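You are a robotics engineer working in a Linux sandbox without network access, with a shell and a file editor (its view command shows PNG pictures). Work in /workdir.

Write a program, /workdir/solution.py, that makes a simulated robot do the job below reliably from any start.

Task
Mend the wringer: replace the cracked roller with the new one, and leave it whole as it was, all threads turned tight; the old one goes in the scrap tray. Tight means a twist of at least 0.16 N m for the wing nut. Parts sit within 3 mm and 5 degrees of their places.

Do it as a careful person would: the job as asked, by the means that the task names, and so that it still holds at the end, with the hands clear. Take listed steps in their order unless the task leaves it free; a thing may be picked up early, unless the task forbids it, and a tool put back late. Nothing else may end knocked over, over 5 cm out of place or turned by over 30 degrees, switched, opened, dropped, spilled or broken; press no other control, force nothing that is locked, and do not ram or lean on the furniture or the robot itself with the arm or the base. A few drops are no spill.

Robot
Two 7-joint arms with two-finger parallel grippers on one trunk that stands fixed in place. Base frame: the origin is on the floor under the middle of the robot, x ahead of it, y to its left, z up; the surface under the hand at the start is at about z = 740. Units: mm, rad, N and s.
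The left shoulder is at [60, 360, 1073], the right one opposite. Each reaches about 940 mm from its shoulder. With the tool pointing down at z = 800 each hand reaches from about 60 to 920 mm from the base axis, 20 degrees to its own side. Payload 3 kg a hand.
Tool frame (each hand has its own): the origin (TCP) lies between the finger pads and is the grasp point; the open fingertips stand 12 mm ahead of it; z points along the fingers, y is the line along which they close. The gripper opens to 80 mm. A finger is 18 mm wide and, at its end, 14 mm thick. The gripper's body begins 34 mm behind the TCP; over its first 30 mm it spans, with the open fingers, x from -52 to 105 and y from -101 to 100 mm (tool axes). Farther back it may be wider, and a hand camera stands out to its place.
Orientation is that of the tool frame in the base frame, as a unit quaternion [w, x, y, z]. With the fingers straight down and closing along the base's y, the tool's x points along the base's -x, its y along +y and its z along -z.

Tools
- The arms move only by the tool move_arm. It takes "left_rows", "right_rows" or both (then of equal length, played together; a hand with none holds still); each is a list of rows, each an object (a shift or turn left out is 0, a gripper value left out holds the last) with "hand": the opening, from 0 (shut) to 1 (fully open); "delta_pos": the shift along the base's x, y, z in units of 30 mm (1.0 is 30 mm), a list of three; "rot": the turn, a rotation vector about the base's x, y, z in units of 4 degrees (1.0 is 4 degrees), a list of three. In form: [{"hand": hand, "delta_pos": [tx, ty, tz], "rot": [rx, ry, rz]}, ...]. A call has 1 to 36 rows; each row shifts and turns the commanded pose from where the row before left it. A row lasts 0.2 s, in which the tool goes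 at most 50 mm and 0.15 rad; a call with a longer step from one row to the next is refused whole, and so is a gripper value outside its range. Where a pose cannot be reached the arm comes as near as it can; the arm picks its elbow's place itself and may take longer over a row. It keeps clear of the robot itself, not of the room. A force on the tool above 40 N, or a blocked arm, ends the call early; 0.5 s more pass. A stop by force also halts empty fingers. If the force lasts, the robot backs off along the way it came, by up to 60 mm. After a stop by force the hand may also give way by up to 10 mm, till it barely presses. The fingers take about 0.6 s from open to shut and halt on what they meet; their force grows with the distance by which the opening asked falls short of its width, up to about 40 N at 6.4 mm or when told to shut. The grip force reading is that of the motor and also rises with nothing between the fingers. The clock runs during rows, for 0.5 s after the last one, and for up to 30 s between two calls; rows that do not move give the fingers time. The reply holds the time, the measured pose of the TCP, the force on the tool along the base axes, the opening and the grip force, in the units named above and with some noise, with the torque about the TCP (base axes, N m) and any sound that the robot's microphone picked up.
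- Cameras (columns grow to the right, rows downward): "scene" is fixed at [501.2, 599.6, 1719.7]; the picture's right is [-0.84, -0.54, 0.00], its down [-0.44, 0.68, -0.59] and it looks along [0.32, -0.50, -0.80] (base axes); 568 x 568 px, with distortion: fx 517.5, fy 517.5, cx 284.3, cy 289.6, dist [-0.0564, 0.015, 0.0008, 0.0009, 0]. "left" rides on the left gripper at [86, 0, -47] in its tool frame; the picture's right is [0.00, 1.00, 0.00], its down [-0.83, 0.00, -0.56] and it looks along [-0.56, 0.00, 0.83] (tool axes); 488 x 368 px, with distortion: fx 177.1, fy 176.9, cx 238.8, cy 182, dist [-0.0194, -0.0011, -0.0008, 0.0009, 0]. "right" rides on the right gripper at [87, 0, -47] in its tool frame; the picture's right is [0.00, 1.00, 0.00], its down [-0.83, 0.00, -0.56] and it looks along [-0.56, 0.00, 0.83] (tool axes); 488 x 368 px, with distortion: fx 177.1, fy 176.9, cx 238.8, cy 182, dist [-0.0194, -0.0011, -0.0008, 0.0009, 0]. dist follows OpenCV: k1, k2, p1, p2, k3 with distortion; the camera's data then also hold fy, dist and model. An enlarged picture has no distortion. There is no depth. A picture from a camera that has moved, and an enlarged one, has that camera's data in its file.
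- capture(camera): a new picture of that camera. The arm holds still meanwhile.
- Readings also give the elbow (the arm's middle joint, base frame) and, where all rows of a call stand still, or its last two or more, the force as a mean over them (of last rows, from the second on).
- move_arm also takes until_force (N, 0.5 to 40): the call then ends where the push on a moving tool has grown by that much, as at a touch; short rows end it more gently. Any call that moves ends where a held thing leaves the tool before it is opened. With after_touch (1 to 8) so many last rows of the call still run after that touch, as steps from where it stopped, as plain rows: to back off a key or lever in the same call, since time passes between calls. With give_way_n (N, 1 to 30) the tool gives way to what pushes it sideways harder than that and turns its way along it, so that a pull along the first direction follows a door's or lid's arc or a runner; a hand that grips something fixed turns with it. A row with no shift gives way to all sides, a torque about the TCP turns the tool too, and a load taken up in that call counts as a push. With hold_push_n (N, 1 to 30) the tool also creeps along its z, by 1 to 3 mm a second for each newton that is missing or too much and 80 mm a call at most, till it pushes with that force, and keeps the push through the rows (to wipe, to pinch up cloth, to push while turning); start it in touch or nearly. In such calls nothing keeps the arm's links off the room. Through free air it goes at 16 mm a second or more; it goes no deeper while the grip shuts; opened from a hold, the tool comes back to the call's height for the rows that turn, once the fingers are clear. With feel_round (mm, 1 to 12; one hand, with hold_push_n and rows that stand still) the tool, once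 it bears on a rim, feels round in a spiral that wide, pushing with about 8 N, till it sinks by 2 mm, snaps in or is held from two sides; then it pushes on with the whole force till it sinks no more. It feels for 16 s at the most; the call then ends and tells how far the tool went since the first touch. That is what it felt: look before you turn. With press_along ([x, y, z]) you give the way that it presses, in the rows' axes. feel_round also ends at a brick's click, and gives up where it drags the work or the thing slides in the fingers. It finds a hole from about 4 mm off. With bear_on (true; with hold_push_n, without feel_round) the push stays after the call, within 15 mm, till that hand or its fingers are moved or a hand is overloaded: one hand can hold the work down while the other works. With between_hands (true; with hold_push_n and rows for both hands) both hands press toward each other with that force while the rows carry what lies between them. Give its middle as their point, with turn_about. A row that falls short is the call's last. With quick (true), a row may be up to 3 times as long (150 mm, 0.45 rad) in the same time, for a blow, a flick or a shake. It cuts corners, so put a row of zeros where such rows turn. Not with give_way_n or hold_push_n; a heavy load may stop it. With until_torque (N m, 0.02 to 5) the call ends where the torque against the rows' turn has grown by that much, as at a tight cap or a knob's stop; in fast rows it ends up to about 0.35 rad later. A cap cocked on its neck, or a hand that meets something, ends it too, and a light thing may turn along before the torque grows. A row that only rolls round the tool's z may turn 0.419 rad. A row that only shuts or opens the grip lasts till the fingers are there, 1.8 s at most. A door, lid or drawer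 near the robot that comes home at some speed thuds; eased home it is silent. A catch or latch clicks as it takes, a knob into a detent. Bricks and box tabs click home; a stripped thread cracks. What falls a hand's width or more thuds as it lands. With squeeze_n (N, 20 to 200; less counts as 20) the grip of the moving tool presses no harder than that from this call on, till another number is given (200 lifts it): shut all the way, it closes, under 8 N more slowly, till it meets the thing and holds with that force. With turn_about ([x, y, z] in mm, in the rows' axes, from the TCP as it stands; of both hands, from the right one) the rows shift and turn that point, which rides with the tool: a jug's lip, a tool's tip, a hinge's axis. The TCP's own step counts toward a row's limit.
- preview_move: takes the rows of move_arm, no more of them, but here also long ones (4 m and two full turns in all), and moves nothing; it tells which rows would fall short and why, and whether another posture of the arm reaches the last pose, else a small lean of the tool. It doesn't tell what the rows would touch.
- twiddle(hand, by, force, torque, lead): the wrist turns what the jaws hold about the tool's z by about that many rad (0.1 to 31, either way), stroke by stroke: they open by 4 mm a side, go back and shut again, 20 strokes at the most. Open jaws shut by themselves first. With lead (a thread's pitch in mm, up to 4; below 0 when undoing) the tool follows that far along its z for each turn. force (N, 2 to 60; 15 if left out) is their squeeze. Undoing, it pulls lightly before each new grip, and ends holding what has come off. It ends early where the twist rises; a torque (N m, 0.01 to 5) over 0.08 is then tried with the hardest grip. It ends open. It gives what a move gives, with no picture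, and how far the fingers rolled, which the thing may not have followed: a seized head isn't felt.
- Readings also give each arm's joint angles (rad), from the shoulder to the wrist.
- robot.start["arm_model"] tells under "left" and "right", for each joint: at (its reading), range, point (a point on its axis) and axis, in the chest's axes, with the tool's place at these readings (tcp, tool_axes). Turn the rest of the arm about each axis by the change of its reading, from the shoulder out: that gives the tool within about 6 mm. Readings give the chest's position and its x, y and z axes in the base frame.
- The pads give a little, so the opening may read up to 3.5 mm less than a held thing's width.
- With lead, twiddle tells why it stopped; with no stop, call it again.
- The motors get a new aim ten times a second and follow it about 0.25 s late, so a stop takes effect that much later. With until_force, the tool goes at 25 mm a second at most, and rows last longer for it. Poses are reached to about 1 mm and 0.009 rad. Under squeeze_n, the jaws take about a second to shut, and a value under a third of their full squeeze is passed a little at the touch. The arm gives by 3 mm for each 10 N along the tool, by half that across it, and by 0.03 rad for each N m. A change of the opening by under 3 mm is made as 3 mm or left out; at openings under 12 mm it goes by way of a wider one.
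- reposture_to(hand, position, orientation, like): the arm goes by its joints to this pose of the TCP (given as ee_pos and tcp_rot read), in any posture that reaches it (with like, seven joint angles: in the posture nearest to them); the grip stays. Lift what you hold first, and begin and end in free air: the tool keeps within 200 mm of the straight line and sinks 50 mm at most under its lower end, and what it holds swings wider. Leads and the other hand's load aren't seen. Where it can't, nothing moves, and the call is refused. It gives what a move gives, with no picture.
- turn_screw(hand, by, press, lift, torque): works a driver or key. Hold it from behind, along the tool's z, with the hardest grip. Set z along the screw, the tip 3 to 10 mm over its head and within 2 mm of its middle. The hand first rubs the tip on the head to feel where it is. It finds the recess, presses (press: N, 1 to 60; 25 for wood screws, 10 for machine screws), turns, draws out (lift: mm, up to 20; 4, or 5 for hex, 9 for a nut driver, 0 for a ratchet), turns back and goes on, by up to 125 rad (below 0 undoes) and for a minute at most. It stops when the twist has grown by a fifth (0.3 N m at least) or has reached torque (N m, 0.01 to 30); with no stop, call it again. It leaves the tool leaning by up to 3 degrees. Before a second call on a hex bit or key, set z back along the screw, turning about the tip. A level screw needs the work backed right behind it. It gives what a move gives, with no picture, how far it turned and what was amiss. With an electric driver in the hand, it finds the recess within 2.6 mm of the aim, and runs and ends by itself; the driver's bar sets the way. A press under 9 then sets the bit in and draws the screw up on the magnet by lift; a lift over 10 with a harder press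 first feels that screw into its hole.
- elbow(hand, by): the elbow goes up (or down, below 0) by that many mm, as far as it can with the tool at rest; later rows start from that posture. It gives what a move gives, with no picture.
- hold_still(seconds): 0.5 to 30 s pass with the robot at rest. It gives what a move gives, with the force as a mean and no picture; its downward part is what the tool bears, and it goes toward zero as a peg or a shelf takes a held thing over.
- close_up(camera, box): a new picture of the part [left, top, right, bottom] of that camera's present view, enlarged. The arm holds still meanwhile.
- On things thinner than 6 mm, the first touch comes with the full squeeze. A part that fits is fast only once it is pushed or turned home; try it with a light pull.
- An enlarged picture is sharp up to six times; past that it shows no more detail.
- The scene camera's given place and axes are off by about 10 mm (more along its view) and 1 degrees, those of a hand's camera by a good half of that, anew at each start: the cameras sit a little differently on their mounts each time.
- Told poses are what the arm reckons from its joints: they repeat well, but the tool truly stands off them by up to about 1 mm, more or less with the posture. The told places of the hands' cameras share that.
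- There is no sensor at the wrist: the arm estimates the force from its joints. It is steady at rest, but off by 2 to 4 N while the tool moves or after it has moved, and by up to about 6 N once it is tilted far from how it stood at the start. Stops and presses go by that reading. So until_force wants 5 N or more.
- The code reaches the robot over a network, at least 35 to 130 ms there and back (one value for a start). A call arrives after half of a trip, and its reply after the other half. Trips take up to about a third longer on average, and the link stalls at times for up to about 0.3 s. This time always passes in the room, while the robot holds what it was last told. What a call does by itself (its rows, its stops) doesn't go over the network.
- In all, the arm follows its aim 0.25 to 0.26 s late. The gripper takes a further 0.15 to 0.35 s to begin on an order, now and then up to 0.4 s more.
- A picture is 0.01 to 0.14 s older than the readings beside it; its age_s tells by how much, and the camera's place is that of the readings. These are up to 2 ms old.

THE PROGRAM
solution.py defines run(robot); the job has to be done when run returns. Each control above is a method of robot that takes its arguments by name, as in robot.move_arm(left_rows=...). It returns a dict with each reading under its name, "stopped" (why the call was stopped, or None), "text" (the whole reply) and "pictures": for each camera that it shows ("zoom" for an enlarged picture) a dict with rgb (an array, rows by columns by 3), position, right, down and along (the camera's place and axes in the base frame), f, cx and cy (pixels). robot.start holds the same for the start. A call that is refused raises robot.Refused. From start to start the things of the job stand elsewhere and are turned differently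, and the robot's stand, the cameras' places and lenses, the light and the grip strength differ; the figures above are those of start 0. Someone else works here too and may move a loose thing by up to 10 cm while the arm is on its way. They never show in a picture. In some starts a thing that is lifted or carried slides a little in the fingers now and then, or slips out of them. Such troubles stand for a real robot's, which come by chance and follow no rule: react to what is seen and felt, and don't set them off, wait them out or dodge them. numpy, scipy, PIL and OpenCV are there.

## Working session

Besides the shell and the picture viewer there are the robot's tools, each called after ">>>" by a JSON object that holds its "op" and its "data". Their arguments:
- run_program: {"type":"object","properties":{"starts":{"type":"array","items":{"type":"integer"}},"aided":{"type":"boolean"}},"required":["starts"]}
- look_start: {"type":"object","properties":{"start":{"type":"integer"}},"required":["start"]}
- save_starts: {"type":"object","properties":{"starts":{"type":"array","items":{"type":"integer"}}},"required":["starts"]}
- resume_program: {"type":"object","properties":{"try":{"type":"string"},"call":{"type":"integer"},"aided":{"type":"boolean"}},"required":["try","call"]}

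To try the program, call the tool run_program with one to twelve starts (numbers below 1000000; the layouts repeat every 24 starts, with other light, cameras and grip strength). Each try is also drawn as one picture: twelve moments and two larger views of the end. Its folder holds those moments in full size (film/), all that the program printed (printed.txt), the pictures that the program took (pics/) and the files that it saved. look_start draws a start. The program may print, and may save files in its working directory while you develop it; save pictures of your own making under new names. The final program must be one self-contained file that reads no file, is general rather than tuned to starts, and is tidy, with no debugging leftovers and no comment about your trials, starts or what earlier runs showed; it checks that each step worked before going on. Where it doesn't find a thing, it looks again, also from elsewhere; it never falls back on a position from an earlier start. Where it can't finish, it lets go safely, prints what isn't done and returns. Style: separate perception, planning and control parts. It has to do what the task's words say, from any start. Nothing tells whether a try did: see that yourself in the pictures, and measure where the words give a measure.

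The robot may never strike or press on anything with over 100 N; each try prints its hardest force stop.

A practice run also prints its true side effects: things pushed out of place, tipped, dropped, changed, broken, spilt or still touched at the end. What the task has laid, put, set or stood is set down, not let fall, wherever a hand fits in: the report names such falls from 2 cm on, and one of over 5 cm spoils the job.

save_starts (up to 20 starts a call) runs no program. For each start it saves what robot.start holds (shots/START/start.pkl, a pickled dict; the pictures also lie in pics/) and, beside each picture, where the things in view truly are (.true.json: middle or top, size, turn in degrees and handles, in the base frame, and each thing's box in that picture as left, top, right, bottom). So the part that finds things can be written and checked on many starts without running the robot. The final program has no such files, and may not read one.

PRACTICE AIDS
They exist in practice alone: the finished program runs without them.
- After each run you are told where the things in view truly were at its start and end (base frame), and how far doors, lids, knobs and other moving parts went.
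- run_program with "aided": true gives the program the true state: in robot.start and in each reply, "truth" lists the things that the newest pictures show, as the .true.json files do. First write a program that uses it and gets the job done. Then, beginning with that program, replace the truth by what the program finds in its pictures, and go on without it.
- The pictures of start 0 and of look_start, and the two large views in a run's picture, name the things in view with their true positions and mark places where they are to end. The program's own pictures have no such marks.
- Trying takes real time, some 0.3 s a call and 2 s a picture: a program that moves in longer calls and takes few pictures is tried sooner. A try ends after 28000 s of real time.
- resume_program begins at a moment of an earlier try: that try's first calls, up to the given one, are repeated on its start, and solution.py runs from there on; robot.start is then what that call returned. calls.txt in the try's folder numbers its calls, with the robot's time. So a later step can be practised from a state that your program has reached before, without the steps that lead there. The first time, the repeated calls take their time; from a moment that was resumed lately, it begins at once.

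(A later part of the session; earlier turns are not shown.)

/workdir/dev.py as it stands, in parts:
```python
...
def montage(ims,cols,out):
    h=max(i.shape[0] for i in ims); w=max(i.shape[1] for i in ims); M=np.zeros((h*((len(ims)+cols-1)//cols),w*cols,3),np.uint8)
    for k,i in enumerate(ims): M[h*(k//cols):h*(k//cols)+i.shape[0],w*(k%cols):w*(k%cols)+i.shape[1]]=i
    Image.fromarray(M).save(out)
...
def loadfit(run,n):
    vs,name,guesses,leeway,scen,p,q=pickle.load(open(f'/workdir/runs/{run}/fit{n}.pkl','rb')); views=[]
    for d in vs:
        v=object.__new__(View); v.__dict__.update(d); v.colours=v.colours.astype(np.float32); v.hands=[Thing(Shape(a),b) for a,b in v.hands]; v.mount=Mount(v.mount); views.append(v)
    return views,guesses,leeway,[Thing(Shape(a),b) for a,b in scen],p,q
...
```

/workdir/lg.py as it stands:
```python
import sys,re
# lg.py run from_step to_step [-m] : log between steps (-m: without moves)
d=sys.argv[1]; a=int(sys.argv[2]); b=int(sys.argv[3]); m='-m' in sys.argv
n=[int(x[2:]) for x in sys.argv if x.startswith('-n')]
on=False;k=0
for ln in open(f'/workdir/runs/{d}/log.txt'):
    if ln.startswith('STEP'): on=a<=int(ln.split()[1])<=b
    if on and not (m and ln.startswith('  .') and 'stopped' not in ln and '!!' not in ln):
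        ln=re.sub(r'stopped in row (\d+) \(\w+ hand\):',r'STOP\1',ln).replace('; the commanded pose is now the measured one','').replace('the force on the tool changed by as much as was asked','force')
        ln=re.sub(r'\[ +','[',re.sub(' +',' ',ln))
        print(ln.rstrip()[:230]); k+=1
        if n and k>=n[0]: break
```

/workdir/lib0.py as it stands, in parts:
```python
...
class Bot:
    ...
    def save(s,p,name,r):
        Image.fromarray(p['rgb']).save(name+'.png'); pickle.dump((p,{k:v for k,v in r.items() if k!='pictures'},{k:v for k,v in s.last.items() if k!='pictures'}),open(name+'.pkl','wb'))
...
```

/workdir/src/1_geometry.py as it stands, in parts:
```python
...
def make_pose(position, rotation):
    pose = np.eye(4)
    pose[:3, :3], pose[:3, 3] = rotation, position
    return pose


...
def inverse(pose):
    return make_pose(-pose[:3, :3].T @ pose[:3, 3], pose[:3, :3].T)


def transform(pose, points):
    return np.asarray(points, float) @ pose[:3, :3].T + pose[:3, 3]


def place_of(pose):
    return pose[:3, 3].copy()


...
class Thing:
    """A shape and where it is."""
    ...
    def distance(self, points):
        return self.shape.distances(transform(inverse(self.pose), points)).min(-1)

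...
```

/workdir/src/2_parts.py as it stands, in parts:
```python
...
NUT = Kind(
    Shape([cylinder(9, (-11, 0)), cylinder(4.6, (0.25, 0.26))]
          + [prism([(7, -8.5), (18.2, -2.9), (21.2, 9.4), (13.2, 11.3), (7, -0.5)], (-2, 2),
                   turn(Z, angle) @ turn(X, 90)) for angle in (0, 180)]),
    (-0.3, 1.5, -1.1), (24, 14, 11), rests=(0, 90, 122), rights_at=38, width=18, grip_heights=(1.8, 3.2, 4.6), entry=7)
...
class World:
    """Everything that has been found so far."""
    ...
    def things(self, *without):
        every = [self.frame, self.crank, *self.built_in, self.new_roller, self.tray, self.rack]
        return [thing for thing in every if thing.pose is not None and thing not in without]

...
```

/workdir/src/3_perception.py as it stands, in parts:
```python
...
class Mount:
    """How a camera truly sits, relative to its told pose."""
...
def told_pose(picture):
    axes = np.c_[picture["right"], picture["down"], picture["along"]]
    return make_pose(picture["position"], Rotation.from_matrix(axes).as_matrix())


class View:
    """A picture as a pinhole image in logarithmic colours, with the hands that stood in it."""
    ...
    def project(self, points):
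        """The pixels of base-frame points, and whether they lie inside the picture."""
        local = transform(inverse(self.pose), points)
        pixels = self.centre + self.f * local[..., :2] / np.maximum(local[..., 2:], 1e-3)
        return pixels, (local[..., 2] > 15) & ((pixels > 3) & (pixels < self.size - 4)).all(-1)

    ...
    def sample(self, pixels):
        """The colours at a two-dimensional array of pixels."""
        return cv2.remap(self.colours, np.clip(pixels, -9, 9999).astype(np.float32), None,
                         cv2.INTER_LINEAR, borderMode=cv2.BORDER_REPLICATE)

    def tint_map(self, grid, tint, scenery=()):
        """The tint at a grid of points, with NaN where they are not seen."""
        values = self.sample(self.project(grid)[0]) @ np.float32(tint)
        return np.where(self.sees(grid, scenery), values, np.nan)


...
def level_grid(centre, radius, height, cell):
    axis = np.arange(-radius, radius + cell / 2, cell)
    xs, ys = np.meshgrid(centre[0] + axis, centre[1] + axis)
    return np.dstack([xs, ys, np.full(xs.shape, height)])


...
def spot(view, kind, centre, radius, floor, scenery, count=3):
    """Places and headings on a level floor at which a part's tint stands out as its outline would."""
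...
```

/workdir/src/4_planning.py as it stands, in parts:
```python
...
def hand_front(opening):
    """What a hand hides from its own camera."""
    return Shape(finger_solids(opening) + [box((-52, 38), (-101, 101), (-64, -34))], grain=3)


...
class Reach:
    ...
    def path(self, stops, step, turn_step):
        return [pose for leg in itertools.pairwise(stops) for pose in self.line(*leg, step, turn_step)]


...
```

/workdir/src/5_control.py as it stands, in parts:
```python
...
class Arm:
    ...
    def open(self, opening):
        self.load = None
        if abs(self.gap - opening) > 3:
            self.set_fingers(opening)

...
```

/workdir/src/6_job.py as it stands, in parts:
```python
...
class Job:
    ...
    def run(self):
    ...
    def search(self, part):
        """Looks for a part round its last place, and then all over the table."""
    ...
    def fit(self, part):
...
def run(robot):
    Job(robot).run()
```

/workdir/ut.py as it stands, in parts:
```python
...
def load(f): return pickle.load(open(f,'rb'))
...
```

```bash
cd /workdir && cat > lg2.py <<'EOF'
import sys,re,subprocess
# compact: hides weak sightings
out=subprocess.run(['python3','lg.py',*sys.argv[1:]],capture_output=True,text=True).stdout
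for ln in out.split('\n'):
    m=re.search(r'(sightings|fit_spotted) \w+ q=(\d\.\d+)',ln)
    if m and float(m.group(2))<0.52: continue
    ln=re.sub(r' j7=\S+','',ln); ln=re.sub(r' Tz\S+','',ln); ln=re.sub(r' n\d+ \d+\.\ds$','',ln); ln=re.sub(r'; the commanded.*?(!!|$)',r' \1',ln)
    print(ln[:170])
EOF
python3 lg2.py 024_start24 2 2 | awk '/DRILL/{p=1} p' | head -110
```

```text
DRILL drop left wing nut [693.1 470.5 864.1|19.0 p0.2 r-1.2]
 .133 t219 l n4 [697. 448.7 871.5] y22.4 F[-0.3 0.9 1.3] g26.0 !!heard: thud
 .134 t221 l n1 [697. 448.7 871.5] y22.4 F[-0.2 0.9 1.3] g0.0
Setback (screw on the left wing nut): the left wing nut slipped out of the fingers.
 .135 t222 l n1 [697. 448.7 871.7] y22.4 F[-1.3 1.3 0.3] g54.0
 .136 t223 l n4 [694.8 452.4 916.2] y22.4 F[0.2 -0.1 0.1] g54.0
 .138 t226 l n8 [625.2 450. 976.4] y0.1 F[0. 0.1 0.5] g54.0
 fit34 sightings nut q=0.56 [745.7 384.6 750.1|5.7 p-22.1 r67.9] from [736.7 378.6 749.6|60.0 p0.0 r90.0]
 fit35 sightings nut q=0.55 [742.5 361.7 753.6|138.6 p8.2 r56.7] from [736.7 378.6 748.2|60.0 p0.0 r58.0]
 fit39 sightings nut q=0.90 [693.0 469.9 750.0|-162.5 p0.1 r0.3] from [686.7 468.6 751.6|40.0 p0.0 r0.0]
 .145 t240 l n13 [680.6 507.9 886.1] y-69.9 F[-0.3 -0.4 2.3] g54.0
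 fit45 verify nut q=0.95 [692.0 469.7 751.5|-162.6 p0.4 r1.0] from [693.0 469.9 750.0|-162.5 p0.1 r0.3]
 .147 t241 l n1 [680.6 507.9 886.1] y-69.9 F[-0.3 -0.5 2.1] g39.8
 .148 t245 l n15 [692.5 471. 823.5] y17.4 F[-0.7 0.4 0.9] g39.8
 fit46 confirm nut q=0.91 [692.3 470.2 750.7|-162.3 p0.2 r0.4] from [692.0 469.7 751.7|-162.6 p0.4 r1.0]
 .150 t246 l n4 [691.6 470. 785.2] y17.9 F[0.1 0.5 1. ] g39.8
 .151 t249 l n9 [692.7 469.8 752.6] y17.9 F[0.1 -0.7 0.6] g39.8 STOP9 force 
 .152 t250 l n2 [691.6 470.3 754. ] y17.9 F[-0.2 -0.3 1.3] g39.8
 .153 t251 l n1 [691.7 470.3 753.9] y17.9 F[-0.2 -0.3 1.1] g17.0
 .154 t253 l n7 [691.6 470.6 779. ] y17.9 F[0.5 1.2 -0.4] g17.0
 fit47 inspect_grip nut q=0.96 [693.2 470.3 776.2|-162.5 p-0.7 r0.4] from [692.0 470.7 776.1|-162.5 p0.2 r0.5]
 .156 t255 l n22 [691.2 470.4 854.1] y17.9 F[0.5 0.4 0. ] g0.0 STOP4 the held thing left the tool
Setback (screw on the left wing nut): the left wing nut slipped out of the fingers.
 .157 t256 l n1 [691.4 470.4 854.2] y17.9 F[0.2 0.6 0.2] g53.8
 .158 t258 l n5 [691.3 470.2 898.9] y17.9 F[-0.5 -0.1 1.3] g53.8
 .160 t260 l n7 [618.9 472.2 976.1] y-0.1 F[-0.1 0.1 0.9] g53.8
 fit50 sightings nut q=0.94 [697.0 458.5 742.7|13.6 p0.1 r57.6] from [682.8 458.2 748.2|40.0 p0.0 r58.0]
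 fit53 sightings nut q=0.55 [740.8 362.5 750.6|136.2 p19.4 r51.3] from [736.8 378.2 748.2|60.0 p0.0 r58.0]
 fit59 sightings nut q=0.53 [740.7 257.2 744.6|138.9 p20.8 r51.1] from [742.8 256.2 748.2|0.0 p0.0 r58.0]
 .167 t273 l n13 [675.6 522.5 921. ] y-70.0 F[0.1 0.2 0.5] g53.8
 fit60 verify nut q=0.95 [694.4 458.5 747.8|13.6 p-0.3 r56.5] from [697.0 458.5 742.7|13.6 p0.1 r57.6]
 .169 t281 l n1 [675.5 522.5 921. ] y-70.0 F[-0.2 0.2 0.4] g63.8
 .170 t283 l n7 [697.4 443.3 824. ] y-76.6 F[-1.1 1.4 0.9] g63.8
 fit61 confirm nut q=0.93 [694.4 458.2 746.6|13.7 p0.1 r56.7] from [694.4 458.5 748.5|13.6 p-0.3 r56.5]
 .172 t284 l n4 [696.4 448.5 786.4] y-76.6 F[0.4 1.3 1.2] g63.8
 .173 t287 l n10 [696.2 452.1 753.6] y-76.6 F[-0.8 1. 2.4] g63.8 STOP10 force 
 .174 t288 l n2 [695. 453.2 754.6] y-76.6 F[0.6 0.4 2.1] g63.8
 .175 t290 l n1 [695. 453.2 754.4] y-76.6 F[0.5 0.5 2. ] g40.2
 .176 t292 l n7 [695.5 453. 779.2] y-76.6 F[-0.9 0.8 0.2] g0.0 STOP7 the held thing left the tool
Setback (screw on the left wing nut): the left wing nut slipped out of the fingers.
 .177 t293 l n1 [695.4 453. 778.8] y-76.6 F[-0.6 1. 0.4] g53.8
 .178 t294 l n4 [696.6 446.6 824.1] y-76.6 F[1.2 -0.4 0.7] g53.8
 .180 t298 l n13 [620.6 459.7 975.7] y0.1 F[-0.6 0.7 0.7] g53.8
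 fit64 sightings nut q=0.93 [698.4 448.8 744.6|11.1 p0.1 r58.2] from [686.4 449.9 748.2|40.0 p0.0 r58.0]
 fit67 sightings nut q=0.53 [744.1 360.3 752.5|140.1 p6.0 r57.0] from [738.4 377.9 748.2|60.0 p0.0 r58.0]
 .187 t310 l n13 [692.7 466.4 848.3] y-69.6 F[-1.3 -0.1 0.8] g53.8
 fit74 verify nut q=0.94 [696.1 449.0 748.3|11.6 p0.0 r56.8] from [698.4 448.8 744.6|11.1 p0.1 r58.2]
 .189 t318 l n1 [692.7 466.4 848.3] y-70.0 F[-0.9 0.2 0.8] g63.8
 .190 t320 l n5 [699.3 434.4 824.3] y-78.5 F[0.2 0.3 1. ] g63.8
 fit75 confirm nut q=0.94 [696.4 448.1 746.2|11.7 p0.5 r56.7] from [696.1 449.0 748.4|11.6 p0.0 r56.8]
 .192 t321 l n4 [698.6 438.2 786.5] y-78.5 F[-0.7 0.1 1.4] g63.8
 .193 t324 l n10 [697.7 441.8 753.6] y-78.5 F[0.8 1. 2.9] g64.0 STOP10 force 
 .194 t325 l n2 [697.1 443.3 754.8] y-78.5 F[0.7 0. 1. ] g63.8
 .195 t327 l n1 [697.1 443.2 754.6] y-78.5 F[0.6 0. 0.9] g40.2
 .196 t329 l n7 [697.5 443.1 779.5] y-78.5 F[0.9 0.3 0. ] g40.2
 fit76 inspect_grip nut q=0.97 [696.6 448.6 772.7|11.3 p-0.1 r57.5] from [697.6 447.6 773.1|11.6 p0.0 r56.7]
 .198 t340 l n23 [665.7 508.5 787. ] y44.9 F[-0.5 -0.5 -0.5] g40.2
 fit77 inspect_grip nut q=0.97 [664.4 506.6 778.4|134.9 p-0.1 r89.6] from [664.4 506.4 778.4|134.6 p-0.2 r89.4]
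 .200 t342 l n2 [664.6 508.9 788.3] y44.9 F[-0.1 -0.7 -0.4] g40.2
 .201 t344 l n10 [665.5 509.4 757.3] y45.1 F[1. 1.1 0.8] g40.4 STOP10 force 
 .202 t345 l n1 [665.3 508.5 757.3] y45.1 F[1.4 1.2 0.9] g52.4
 .203 t347 l n6 [644.8 488.8 820.7] y45.1 F[-0.1 1.5 1.2] g52.4
 .205 t350 l n13 [590.3 509.2 976. ] y-0.2 F[0.2 -0.2 0.2] g52.4
 fit80 sightings nut q=0.97 [668.5 508.4 744.3|134.9 p0.3 r57.6] from [658.9 507.8 748.2|0.0 p0.0 r58.0]
 .212 t362 l n13 [662.5 526.1 847.1] y-70.2 F[-0.3 -0.6 1.1] g52.4
 fit90 verify nut q=0.95 [666.4 508.5 747.8|134.8 p0.8 r57.8] from [668.5 508.4 744.3|134.9 p0.3 r57.6]
 .214 t370 l n1 [662.4 526.1 847.2] y-70.2 F[-0.5 -0.8 1. ] g64.4
 .215 t373 l n12 [670.6 512.3 823.3] y-135.3 F[-0.4 -0.9 1.4] g64.4
 fit91 confirm nut q=0.94 [665.4 507.7 746.4|134.7 p0.3 r57.5] from [666.4 508.5 748.5|134.8 p0.8 r57.8]
 .217 t375 l n4 [670. 511.4 785.9] y-135.3 F[-0.1 -0.6 0.9] g64.4
 .218 t378 l n10 [670.4 512.2 752.6] y-135.3 F[-0.6 1. 2. ] g64.4 STOP10 force 
 .219 t378 l n2 [669.3 511.3 752.5] y-135.3 F[-0.1 0.7 1.4] g64.4
 .220 t380 l n1 [669.1 511.3 752.7] y-135.3 F[-0.4 0.1 1. ] g40.4
 .221 t382 l n7 [668.6 511.9 778. ] y-135.3 F[0.3 -0.1 -0.8] g40.4
 fit92 inspect_grip nut q=0.93 [664.9 507.3 772.9|133.8 p-0.0 r58.6] from [665.9 507.2 774.0|134.8 p0.7 r57.9]
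 .223 t389 l n8 [665.3 496.6 787.2] y-134.2 F[-0.6 2. 1. ] g40.4
 fit93 inspect_grip nut q=0.93 [663.9 494.3 779.7|135.0 p0.6 r89.4] from [663.8 494.2 779.6|135.0 p0.4 r89.6]
 .225 t391 l n2 [665.3 496.6 787.4] y-134.3 F[0.1 1.1 0.3] g40.4
 .226 t394 l n11 [665.5 496.9 755.5] y-134.2 F[0.2 1.3 2.5] g40.4 STOP11 force 
 .227 t395 l n1 [665.5 496.9 755.6] y-134.2 F[-0.3 0.9 2.2] g52.4
 .228 t396 l n6 [639.6 470.9 814.3] y-134.2 F[0.1 0.2 -0.1] g52.4
 .230 t402 l n23 [589.1 495.9 976.5] y0.0 F[-0.2 0.3 -0.2] g52.4
 fit95 sightings nut q=0.86 [664.1 497.5 747.8|135.2 p-18.3 r71.7] from [651.6 499.9 749.6|120.0 p0.0 r90.0]
 .237 t415 l n13 [658.1 514.9 850.2] y-70.0 F[-0.1 -1. -0.3] g52.4
 fit106 verify nut q=0.93 [663.5 497.3 748.7|134.9 p-16.4 r73.5] from [664.1 497.5 747.8|135.2 p-18.3 r71.7]
 .239 t425 l n1 [658.1 514.8 850.3] y-70.0 F[0. -1.1 -0.3] g64.4
 .240 t428 l n14 [681.3 515. 823.2] y-135.1 F[-1.4 0.2 1.4] g64.4
 fit107 confirm nut q=0.93 [662.1 496.5 747.6|135.3 p-18.5 r71.5] from [663.5 497.3 749.5|134.9 p-16.4 r73.5]
 .242 t430 l n4 [672.7 507.3 786.8] y-135.1 F[-0.4 0. 2.6] g64.4
 .243 t432 l n10 [667.6 501.4 754.3] y-135.1 F[-0.9 -0.3 1.6] g64.4 STOP10 force 
 .244 t433 l n2 [666.8 501.8 754.5] y-135.1 F[-0.1 0. 1.2] g64.4
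 .245 t435 l n1 [666.8 501.8 754.5] y-135.1 F[0.1 0.2 1.5] g39.0
 .246 t438 l n7 [666.5 501.7 780.4] y-135.1 F[-0.3 -0.5 0.4] g0.0 STOP7 the held thing left the tool
Setback (screw on the left wing nut): the left wing nut slipped out of the fingers.
 .247 t439 l n1 [666.5 501.7 780.3] y-135.1 F[-0.2 -0.4 0.3] g53.6
 .248 t440 l n5 [674.9 510.8 823.1] y-135.1 F[-0.4 -1.2 -0.4] g53.6
 .250 t446 l n23 [587.4 498.8 976.1] y-0.1 F[-0.3 -0.9 0.9] g53.6
 fit111 sightings nut q=0.95 [668.6 490.4 749.0|109.0 p0.3 r-0.8] from [661.5 492.8 751.6|100.0 p0.0 r0.0]
 .257 t462 l n13 [662.9 508.8 851.5] y-70.0 F[0.2 0. 0.9] g53.6
 fit120 verify nut q=0.93 [667.0 490.3 752.0|108.7 p0.4 r-0.4] from [668.6 490.4 749.0|109.0 p0.3 r-0.8]
 .259 t464 l n1 [662.9 508.8 851.6] y-70.0 F[0.2 0. 1. ] g39.6
 .260 t465 l n4 [665.9 489.6 823.1] y-71.3 F[-0.3 -0.3 0.6] g39.6
 fit121 confirm nut q=0.93 [667.1 489.7 750.9|108.7 p-0.0 r0.2] from [667.0 490.3 751.7|108.7 p0.4 r-0.4]
 .262 t467 l n4 [666.8 489.9 784.5] y-71.4 F[0.1 0.1 1.8] g39.6
 .263 t469 l n9 [666.8 489.6 752.4] y-71.4 F[0.2 -0.5 1.4] g39.6 STOP9 force 
 .264 t470 l n2 [666.9 489.5 753.5] y-71.4 F[0. -0.5 1.9] g39.6
 .265 t472 l n1 [666.9 489.6 753.4] y-71.4 F[0.6 -1.4 1.4] g17.2
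 .266 t474 l n7 [667.1 490.4 778.9] y-71.4 F[-0.1 0.1 0.6] g17.2
 fit122 inspect_grip nut q=0.95 [667.3 489.6 776.0|108.9 p-0.5 r0.2] from [667.9 490.2 776.3|108.7 p-0.1 r0.1]
 .268 t480 l n25 [769.6 133.3 953.9] y71.9 F[0.6 -1.2 1.2] g17.2
```

```bash
cd /workdir && python3 lg.py 024_start30 6 6 -m | awk '/DRILL/{p=1} p' | grep -v "r[5-9][0-9]\.[0-9]\] n" | cut -c1-150 | head -40; ls runs/024_start30/pics | grep -v json | tail -62 | tr '\n' ' '
```

```text
DRILL drop left wing nut [703.6 367.1 916.3|153.5 p-0.5 r-0.3]
 .420 t726 l n4 [709.1 352.3 922.5] y-19.0 F[-0.9 1.7 0.4] Tz0.00 g26.0 j7=-0.20 !!heard: thud
Setback (screw on the left wing nut): the left wing nut slipped out of the fingers.
 fit95 sightings nut q=0.25 [788.4 304.7 749.6|153.8 p1.5 r1.6] from [788.8 304.7 750.2|40.0 p0.0 r0.0] n6 0.6s
 fit98 sightings nut q=0.27 [867.1 305.5 752.0|106.4 p-5.3 r-0.5] from [866.8 308.7 750.2|40.0 p0.0 r0.0] n6 0.5s
 fit101 sightings nut q=0.36 [821.5 307.7 749.1|35.1 p-3.1 r-0.0] from [826.8 306.7 750.2|40.0 p0.0 r0.0] n6 0.6s
 fit104 sightings nut q=0.31 [746.6 206.4 750.4|-90.8 p-1.4 r0.1] from [742.8 218.7 750.2|140.0 p0.0 r0.0] n6 0.7s
 fit107 sightings nut q=0.23 [772.8 190.1 924.1|159.2 p-0.4 r-0.3] from [770.3 183.7 925.3|89.9 p0.0 r0.0] n3 0.3s
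 fit108 sightings nut q=0.12 [780.8 191.2 922.4|86.9 p4.4 r2.0] from [770.3 183.7 925.3|89.9 p0.0 r0.0] n1 0.1s
 fit109 sightings nut q=0.26 [866.3 324.5 750.3|86.3 p-1.0 r0.0] from [868.8 312.7 750.2|80.0 p0.0 r0.0] n6 0.6s
 fit112 sightings nut q=0.20 [801.6 215.6 751.3|133.9 p-2.2 r-0.5] from [802.8 220.7 750.2|40.0 p0.0 r0.0] n6 0.5s
 fit115 sightings nut q=0.11 [668.2 277.3 748.8|-101.2 p-1.5 r-0.1] from [666.8 268.7 750.2|140.0 p0.0 r0.0] n6 0.7s
 fit118 sightings nut q=0.29 [728.7 213.8 750.1|76.6 p1.0 r-0.8] from [748.8 230.7 750.2|20.0 p0.0 r0.0] n6 0.6s
 fit121 sightings nut q=0.00 [770.3 183.7 925.3|89.9 p0.0 r0.0] from [770.3 183.7 925.3|89.9 p0.0 r0.0] n3 0.0s
 fit122 sightings nut q=0.00 [770.3 183.7 925.3|89.9 p0.0 r0.0] from [770.3 183.7 925.3|89.9 p0.0 r0.0] n1 0.0s
 fit123 sightings nut q=0.23 [798.3 307.7 751.6|-139.1 p-1.6 r-0.7] from [788.0 301.8 750.2|160.0 p0.0 r0.0] n6 0.6s
 fit126 sightings nut q=0.24 [868.0 304.9 750.5|117.7 p-3.4 r0.1] from [868.0 307.8 750.2|40.0 p0.0 r0.0] n6 0.6s
 fit129 sightings nut q=0.32 [824.2 307.4 748.0|96.2 p4.2 r-0.0] from [828.0 305.8 750.2|40.0 p0.0 r0.0] n6 0.5s
 fit132 sightings nut q=0.33 [730.6 110.3 750.0|69.9 p0.2 r-1.4] from [710.0 117.8 750.2|40.0 p0.0 r0.0] n6 0.5s
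 fit135 sightings nut q=0.21 [762.4 184.5 925.0|123.1 p3.2 r-0.9] from [770.3 183.7 925.3|89.9 p0.0 r0.0] n3 0.3s
 fit136 sightings nut q=0.21 [762.4 184.5 925.0|123.1 p3.2 r-0.9] from [770.3 183.7 925.3|89.9 p0.0 r0.0] n1 0.1s
 fit137 sightings nut q=0.29 [783.5 -119.1 750.6|140.5 p1.2 r-0.8] from [802.0 -126.2 750.2|60.0 p0.0 r0.0] n6 0.4s
 fit140 sightings nut q=0.07 [820.2 -539.3 751.3|133.6 p-1.6 r0.3] from [834.0 -534.2 750.2|0.0 p0.0 r0.0] n6 0.7s
 fit143 sightings nut q=0.31 [671.3 -269.5 749.2|-95.2 p-0.9 r-0.9] from [654.0 -254.2 750.2|140.0 p0.0 r0.0] n6 0.6s
 fit146 sightings nut q=0.30 [767.9 -239.1 748.2|162.8 p-0.2 r0.1] from [766.0 -204.2 750.2|100.0 p0.0 r0.0] n6 0.6s
 fit149 sightings nut q=0.00 [770.3 183.7 925.3|89.9 p0.0 r0.0] from [770.3 183.7 925.3|89.9 p0.0 r0.0] n3 0.0s
 fit150 sightings nut q=0.00 [770.3 183.7 925.3|89.9 p0.0 r0.0] from [770.3 183.7 925.3|89.9 p0.0 r0.0] n1 0.0s
 fit151 sightings nut q=0.29 [679.4 -241.3 751.6|20.3 p0.1 r0.4] from [686.0 -222.2 750.2|40.0 p0.0 r0.0] n6 0.6s
 fit154 sightings nut q=0.13 [745.4 -152.4 750.2|-114.8 p-0.1 r-0.0] from [744.0 -152.2 750.2|100.0 p0.0 r0.0] n6 0.4s
 fit157 sightings nut q=0.25 [736.8 -236.3 752.2|174.8 p-1.2 r-0.0] from [724.0 -222.2 750.2|40.0 p0.0 r0.0] n6 0.5s
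 fit160 sightings nut q=0.16 [560.1 -131.2 749.5|-91.7 p-0.9 r-1.9] from [578.0 -116.2 750.2|140.0 p0.0 r0.0] n6 0.6s
 fit163 sightings nut q=0.16 [769.8 181.0 924.9|151.5 p0.1 r-0.0] from [770.3 183.7 925.3|89.9 p0.0 r0.0] n3 0.0s
 fit164 sightings nut q=0.00 [770.3 183.7 925.3|89.9 p0.0 r0.0] from [770.3 183.7 925.3|89.9 p0.0 r0.0] n1 0.0s
 fit165 sightings nut q=0.24 [865.6 310.9 751.2|-166.4 p-2.4 r-0.7] from [868.8 312.7 750.2|80.0 p0.0 r0.0] n6 0.5s
 fit168 sightings nut q=0.15 [674.4 289.5 747.9|177.8 p3.2 r-0.8] from [680.8 270.7 750.2|140.0 p0.0 r0.0] n6 0.6s
 fit171 sightings nut q=0.24 [801.8 214.6 750.7|-173.0 p0.2 r0.2] from [798.8 220.7 750.2|40.0 p0.0 r0.0] n6 0.5s
 fit174 sightings nut q=0.25 [731.6 213.5 750.0|49.6 p0.9 r-0.1] from [750.8 226.7 750.2|40.0 p0.0 r0.0] n6 0.6s
 fit177 sightings nut q=0.00 [770.3 183.7 925.3|89.9 p0.0 r0.0] from [770.3 183.7 925.3|89.9 p0.0 r0.0] n3 0.0s
 fit178 sightings nut q=0.00 [770.3 183.7 925.3|89.9 p0.0 r0.0] from [770.3 183.7 925.3|89.9 p0.0 r0.0] n1 0.0s
 fit179 sightings nut q=0.25 [787.9 304.8 750.5|153.2 p2.6 r0.2] from [786.8 304.7 750.2|40.0 p0.0 r0.0] n6 0.6s
458_zoom.png 464_zoom.png 473_left.png 474_zoom.png 475_zoom.png 476_zoom.png 477_zoom.png 478_zoom.png 481_left.png 482_zoom.png 483_zoom.png 484_zoom.png 485_zoom.png 486_zoom.png 489_left.png 490_zoom.png 491_zoom.png 492_zoom.png 494_zoom.png 495_zoom.png 499_right.png 500_zoom.png 501_zoom.png 502_zoom.png 503_zoom.png 504_right.png 508_left.png 509_zoom.png 510_zoom.png 511_zoom.png 512_zoom.png 513_zoom.png 517_left.png 518_zoom.png 519_zoom.png 520_zoom.png 521_zoom.png 522_zoom.png 525_left.png 526_zoom.png 527_zoom.png 528_zoom.png 529_zoom.png 530_zoom.png 533_left.png 534_zoom.png 535_zoom.png 536_zoom.png 537_zoom.png 538_zoom.png 543_right.png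 544_zoom.png 545_zoom.png 546_zoom.png 547_zoom.png 548_right.png 552_left.png 553_zoom.png 554_zoom.png 555_zoom.png 556_zoom.png 557_zoom.png 
```

```bash
cd /workdir && ls runs/024_start30/pics | grep left.png | tail -9 | tr '\n' ' '; cat runs/024_start30/pics/473_left.json | head -c 600; python3 - <<'EOF'
from PIL import Image
import glob
fs=sorted(glob.glob('/workdir/runs/024_start30/pics/*left.png'))[-7:-4]
ims=[Image.open(f).convert('RGB').rotate(180) for f in fs]
M=Image.new('RGB',(488*3,372))
for k,i in enumerate(ims): M.paste(i,(488*(k%3),0))
M.save('/workdir/v/a.png'); print(fs)
EOF
```

```text
448_left.png 473_left.png 481_left.png 489_left.png 508_left.png 517_left.png 525_left.png 533_left.png 552_left.png {"position": [564.2, 355.4, 1034.2], "right": [-0.0036, 1.0, -0.0022], "down": [0.9008, 0.0042, 0.4342], "along": [0.4342, -0.0004, -0.9008], "f": 177.1, "cx": 238.8, "cy": 182.0, "fy": 176.9, "dist": [-0.0194, -0.0011, -0.0008, 0.0009, 0], "model": "radial", "age_s": 0.036}['/workdir/runs/024_start30/pics/481_left.png', '/workdir/runs/024_start30/pics/489_left.png', '/workdir/runs/024_start30/pics/508_left.png']
```

View /workdir/v/a.png

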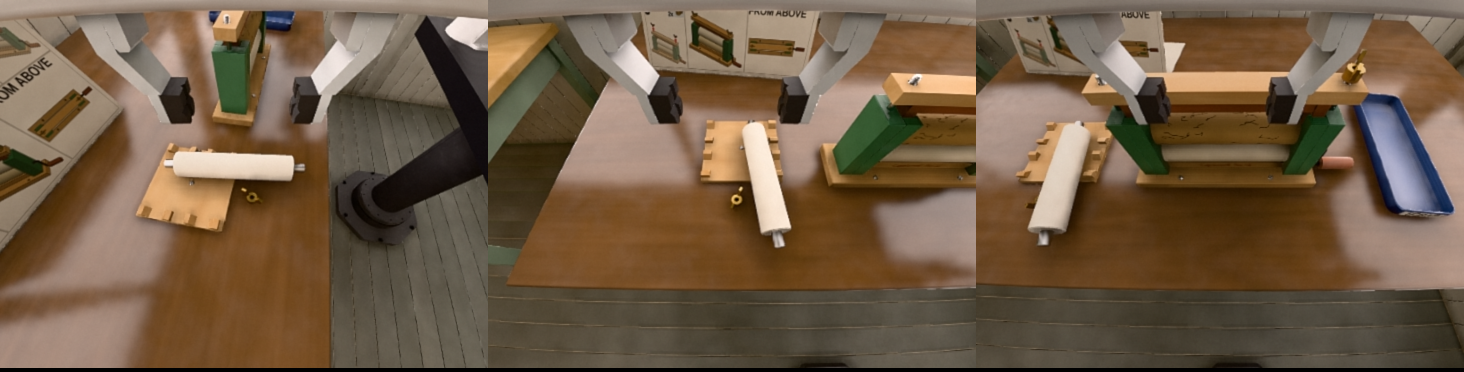

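```bash
cd /workdir && cat > t4.py <<'EOF'
exec(open('/workdir/dev.py').read())
import re,os
def world_at(run,k):
    st=pickle.load(open(f'runs/{run}/state{k}.pkl','rb')); w=World()
    for t,p in zip([w.frame,*w.built_in,w.new_roller,w.tray,w.rack,w.crank],st['poses']+[st['poses'][0]]): t.pose=p
    return w,st
def picview(run,name,st):
    d=json.load(open(f'runs/{run}/pics/{name}.json')); d['rgb']=np.array(Image.open(f'runs/{run}/pics/{name}.png').convert('RGB'))
    side='left' in name; m=Mount(st['mounts'][0 if side else 1])
    tool=told_pose(d)@inverse(make_pose((86,0,-47),Rotation.from_matrix(np.c_[(0,1,0),(-.83,0,-.56),(-.56,0,.83)]).as_matrix()))
    return View(d,m,[Thing(hand_front(56),tool)])
if __name__=='__main__' and sys.argv[0]=='t4.py':
    run='024_start30'; w,st=world_at(run,6); ims=[]
    for n in ('473_left','481_left','489_left'):
        v=picview(run,n,st); grid=level_grid((700,370),272,751,2); t=v.tint_map(grid,NUT.tint,w.things(w.nuts[0]))
        print([place_of(p).round() for p in spot(v,NUT,(700,370),260,740,w.things(w.nuts[0]),8)], np.nanmedian(t), np.round(t[132:148:2,128:144:2],1))
        ims.append(cv2.resize(cv2.applyColorMap(np.uint8(np.clip(np.nan_to_num(t,nan=0)-.3,0,1.5)*170),cv2.COLORMAP_JET)[::-1,:,::-1],None,fx=2,fy=2))
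    montage(ims,3,'v/a.png')
EOF
python3 t4.py
```

```text
[array([786., 304., 740.]), array([866., 308., 740.]), array([826., 308., 740.]), array([744., 218., 740.]), array([698., 380., 740.]), array([748., 300., 740.]), array([574., 196., 740.]), array([738., 432., 740.])] 0.6636533 [[1.  0.9 0.9 0.8 0.7 0.6 0.6 0.5]
 [0.9 0.9 0.9 0.9 0.8 0.6 0.6 0.6]
 [0.9 0.9 1.  1.  1.  0.9 0.8 0.8]
 [0.9 1.  1.  1.1 1.  1.1 1.1 1. ]
 [0.8 1.  1.  0.8 1.  1.  0.9 0.7]
 [0.9 1.1 1.  1.1 1.  0.9 0.7 0.6]
 [1.2 1.2 1.  0.9 0.9 0.8 0.6 0.6]
 [1.1 1.1 1.  0.9 0.8 0.7 0.6 0.6]]
[array([868., 314., 740.]), array([802., 220., 740.]), array([672., 270., 740.]), array([748., 232., 740.]), array([692., 382., 740.]), array([868., 436., 740.]), array([730., 278., 740.]), array([616., 280., 740.])] 0.6082126 [[1.  1.  1.  1.  1.  0.9 1.  1. ]
 [1.  1.  1.  1.  1.  1.  1.1 1. ]
 [1.  1.1 1.1 1.1 1.2 1.1 1.  1. ]
 [1.1 1.2 1.1 1.1 1.2 1.1 1.  1.1]
 [1.2 1.3 1.2 0.9 1.1 1.2 1.1 1.1]
 [1.3 1.2 1.1 1.  1.2 1.2 1.2 1. ]
 [1.1 1.2 1.2 1.2 1.2 1.2 1.1 1. ]
 [1.1 1.1 1.2 1.1 1.1 1.1 1.  1. ]]
[array([788., 302., 740.]), array([866., 308., 740.]), array([826., 306., 740.]), array([710., 116., 740.]), array([752., 216., 740.]), array([576., 126., 740.]), array([740., 436., 740.]), array([970., 288., 740.])] 0.6708025 [[1.  1.  1.  1.  0.9 0.9 0.9 0.8]
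 [1.  1.  1.  1.  1.  0.9 0.9 0.9]
 [1.  1.  1.1 1.1 1.1 1.1 1.  1. ]
 [1.  1.1 1.  1.1 1.  1.2 1.2 1. ]
 [1.  1.  1.  0.8 1.  1.  1.1 0.9]
 [1.  1.1 1.  1.1 1.  1.  1.  0.8]
 [1.2 1.3 1.1 1.  1.  1.  0.9 0.8]
 [1.2 1.2 1.1 1.  1.  0.9 0.8 0.7]]
```

View /workdir/v/a.png

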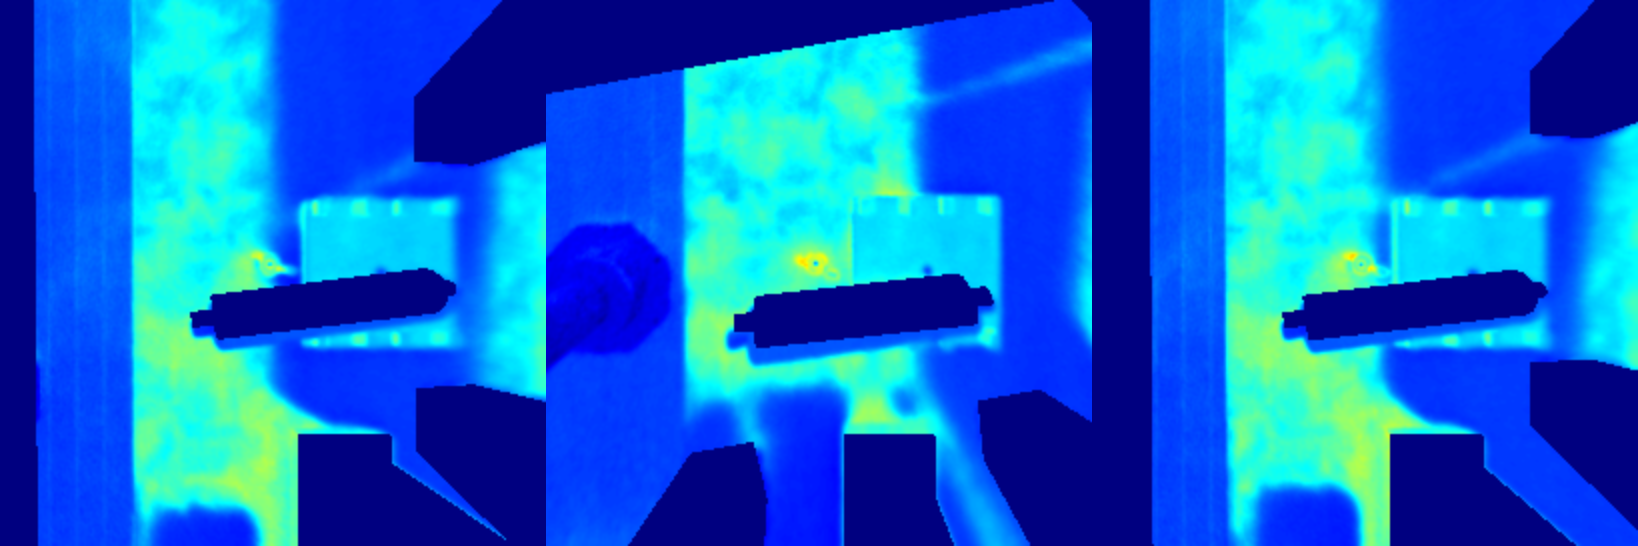

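```bash
cd /workdir && cat > /tmp/a.py <<'EOF'
import sys; exec(open('/workdir/t4.py').read())
import matplotlib; matplotlib.use('Agg'); import matplotlib.pyplot as plt
runs=['024_start24','024_start25','024_start29','024_start30','022_start31','022_start33','022_start41','022_start62']
fig,ax=plt.subplots(4,4,figsize=(16,13))
for k,run in enumerate(runs):
    N=[]
    for ln in open(f'runs/{run}/log.txt'):
        m=re.search(r'fit(\d+) (confirm|verify) nut q=(\S+)',ln)
        if m and float(m.group(3))>.8 and os.path.exists(f'runs/{run}/fit{m.group(1)}.pkl'):
            vs,g,l,sc,p,q=loadfit(run,m.group(1)); v=vs[0]
            px=v.project(transform(p,NUT.shape.starts))[0]; lo,hi=px.min(0).astype(int),px.max(0).astype(int)
            pts=transform(p,np.random.uniform((-21,-9,-11),(21,9,11),(3000,3))); t=Thing(NUT.shape,p); pts=pts[t.distance(pts)<-1]
            N.append(v.sample(v.project(pts)[0][None])[0])
    N=np.concatenate(N)[::5]
    f=sorted(glob.glob(f'runs/{run}/pics/0[23]*_left.png'))[0]
    im=np.log(np.array(Image.open(f).convert('RGB')).astype(float)+30).reshape(-1,3)[::17]
    for a,(i,fn) in zip(ax.flat[2*k:2*k+2],((0,lambda c:(c[:,0]-c[:,1],c[:,1]-c[:,2])),(1,lambda c:(c[:,1],c[:,1]-c[:,2])))):
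        a.scatter(*fn(im),s=2,c=np.clip((np.exp(im)-30)/255,0,1)); a.scatter(*fn(N),s=2,c='b',alpha=.3); a.set_title(run+(' RG-GB',' G-GB')[i])
plt.tight_layout(); plt.savefig('v/a.png',dpi=85)
EOF
python3 /tmp/a.py
```

```text
Traceback (most recent call last):
  File "/tmp/a.py", line 2, in <module>
    import matplotlib; matplotlib.use('Agg'); import matplotlib.pyplot as plt
    ^^^^^^^^^^^^^^^^^
ModuleNotFoundError: No module named 'matplotlib'
```

View /workdir/v/a.png

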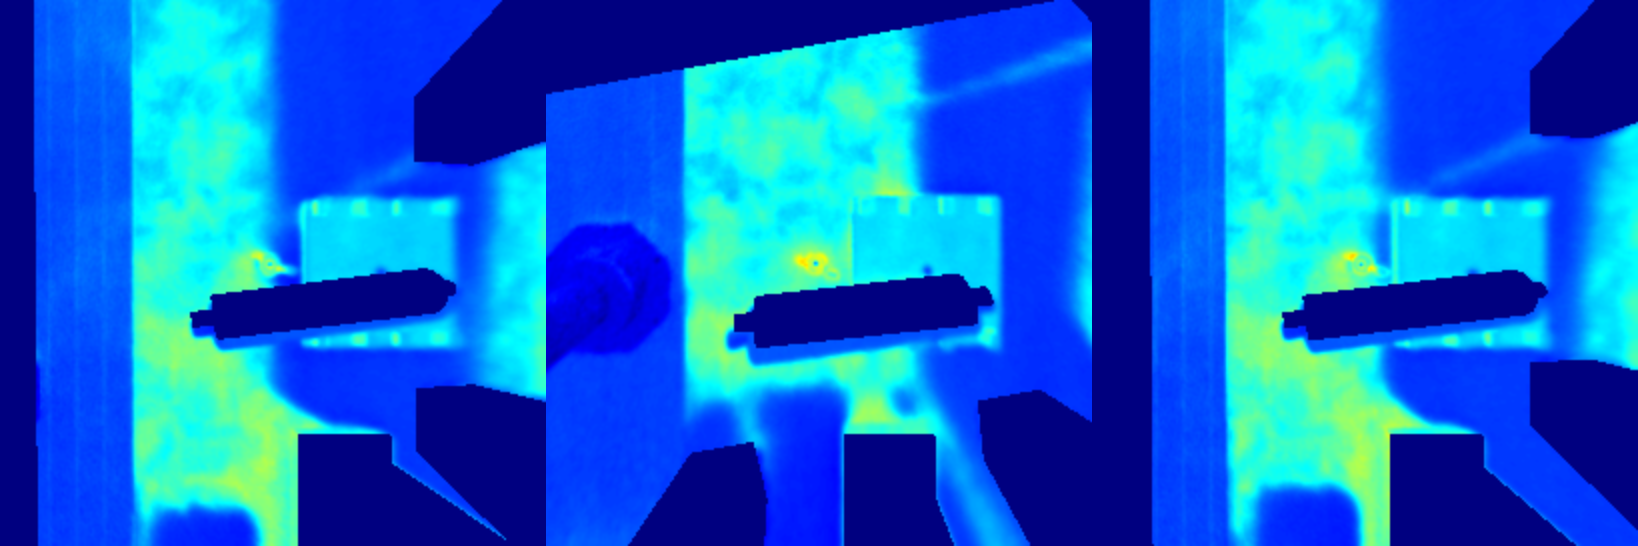

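```bash
cd /workdir && cat > /tmp/a.py <<'EOF'
import sys; exec(open('/workdir/t4.py').read())
runs=['024_start24','024_start25','024_start29','024_start30','022_start31','022_start33','022_start41','022_start62']
ims=[]
for k,run in enumerate(runs):
    N=[]
    for ln in open(f'runs/{run}/log.txt'):
        m=re.search(r'fit(\d+) (confirm|verify) nut q=(\S+)',ln)
        if m and float(m.group(3))>.8 and os.path.exists(f'runs/{run}/fit{m.group(1)}.pkl'):
            vs,g,l,sc,p,q=loadfit(run,m.group(1)); v=vs[0]
            pts=transform(p,np.random.uniform((-21,-9,-11),(21,9,11),(3000,3))); t=Thing(NUT.shape,p); pts=pts[t.distance(pts)<-1]
            N.append(v.sample(v.project(pts)[0][None])[0])
    N=np.concatenate(N); N=N[::len(N)//500+1]
    f=sorted(glob.glob(f'runs/{run}/pics/0[23]*_left.png'))[0]
    im=np.log(np.array(Image.open(f).convert('RGB')).astype(float)+30).reshape(-1,3)[::7]
    for fn in (lambda c:((c[:,0]-c[:,1]+.1)*500,330-(c[:,1]-c[:,2]+.1)*250),lambda c:((c[:,1]-3.5)*160,330-(c[:,1]-c[:,2]+.1)*250)):
        I=np.full((340,380,3),255,np.uint8)
        for x,y,c in zip(*fn(im),np.exp(im)-30): cv2.circle(I,(int(x),int(y)),1,c.tolist(),-1)
        for x,y in zip(*fn(N)): cv2.circle(I,(int(x),int(y)),1,(0,0,255),-1)
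        cv2.rectangle(I,(0,0),(379,339),(0,0,0)); ims.append(I)
montage(ims,4,'v/a.png')
EOF
python3 /tmp/a.py
```

```text
(no output)
```

View /workdir/v/a.png

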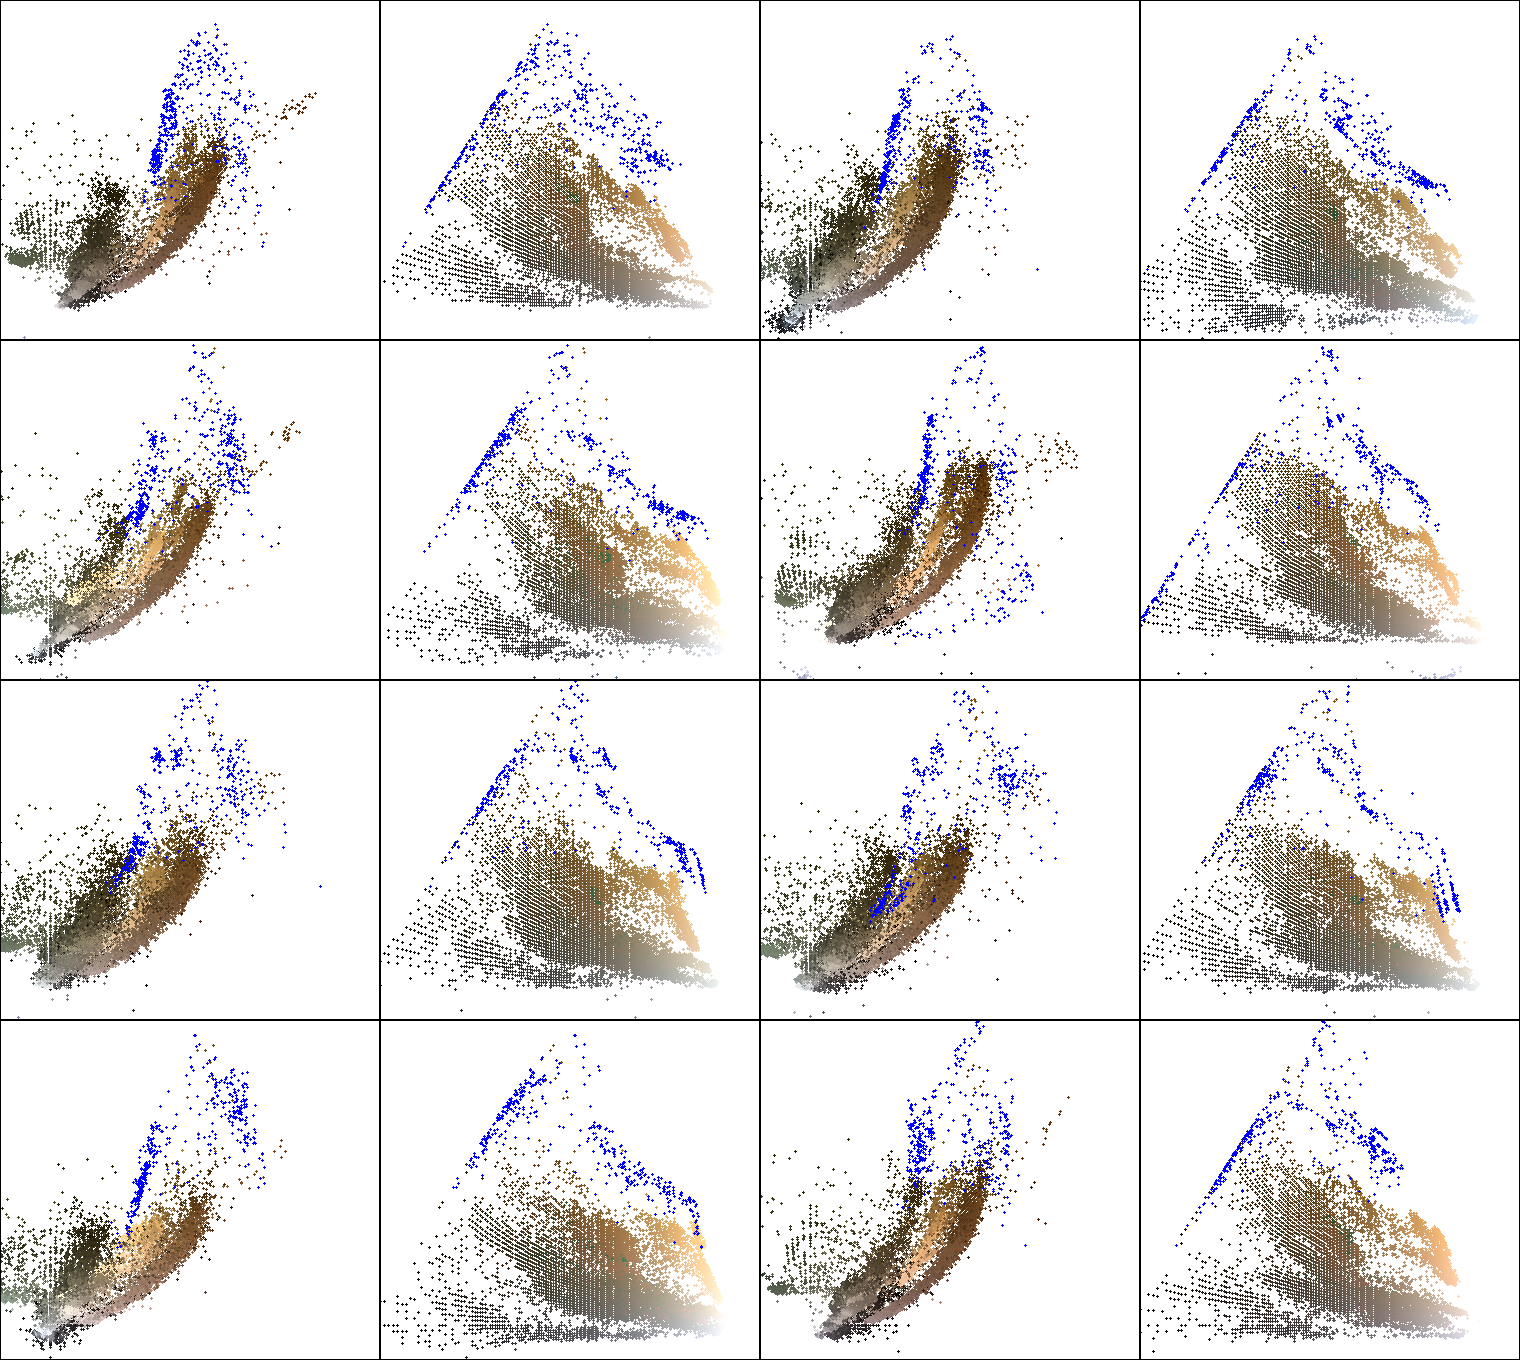

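```bash
cd /workdir && sed -n 135,150p runs/024_start24/calls.txt | cut -c1-150; ls runs/024_start24/pics | grep png | sed -n 25,50p | tr '\n' ' '
```

```text
135 221.9 s move_arm
136 223.3 s move_arm
137 223.3 s preview_move
138 225.5 s move_arm
139 225.6 s capture
140 226.3 s close_up
141 229.1 s close_up
142 231.8 s close_up
143 234.3 s close_up
144 236.4 s preview_move
145 239.5 s move_arm
146 239.6 s close_up
147 241.1 s move_arm
148 244.6 s move_arm
149 244.7 s close_up
150 246.2 s move_arm
145_zoom.png 149_zoom.png 155_zoom.png 164_left.png 165_zoom.png 166_zoom.png 167_zoom.png 169_zoom.png 172_zoom.png 176_zoom.png 182_zoom.png 189_left.png 190_zoom.png 191_zoom.png 192_zoom.png 193_zoom.png 197_zoom.png 200_zoom.png 211_left.png 212_zoom.png 213_zoom.png 214_zoom.png 216_zoom.png 219_zoom.png 223_zoom.png 229_zoom.png 
```

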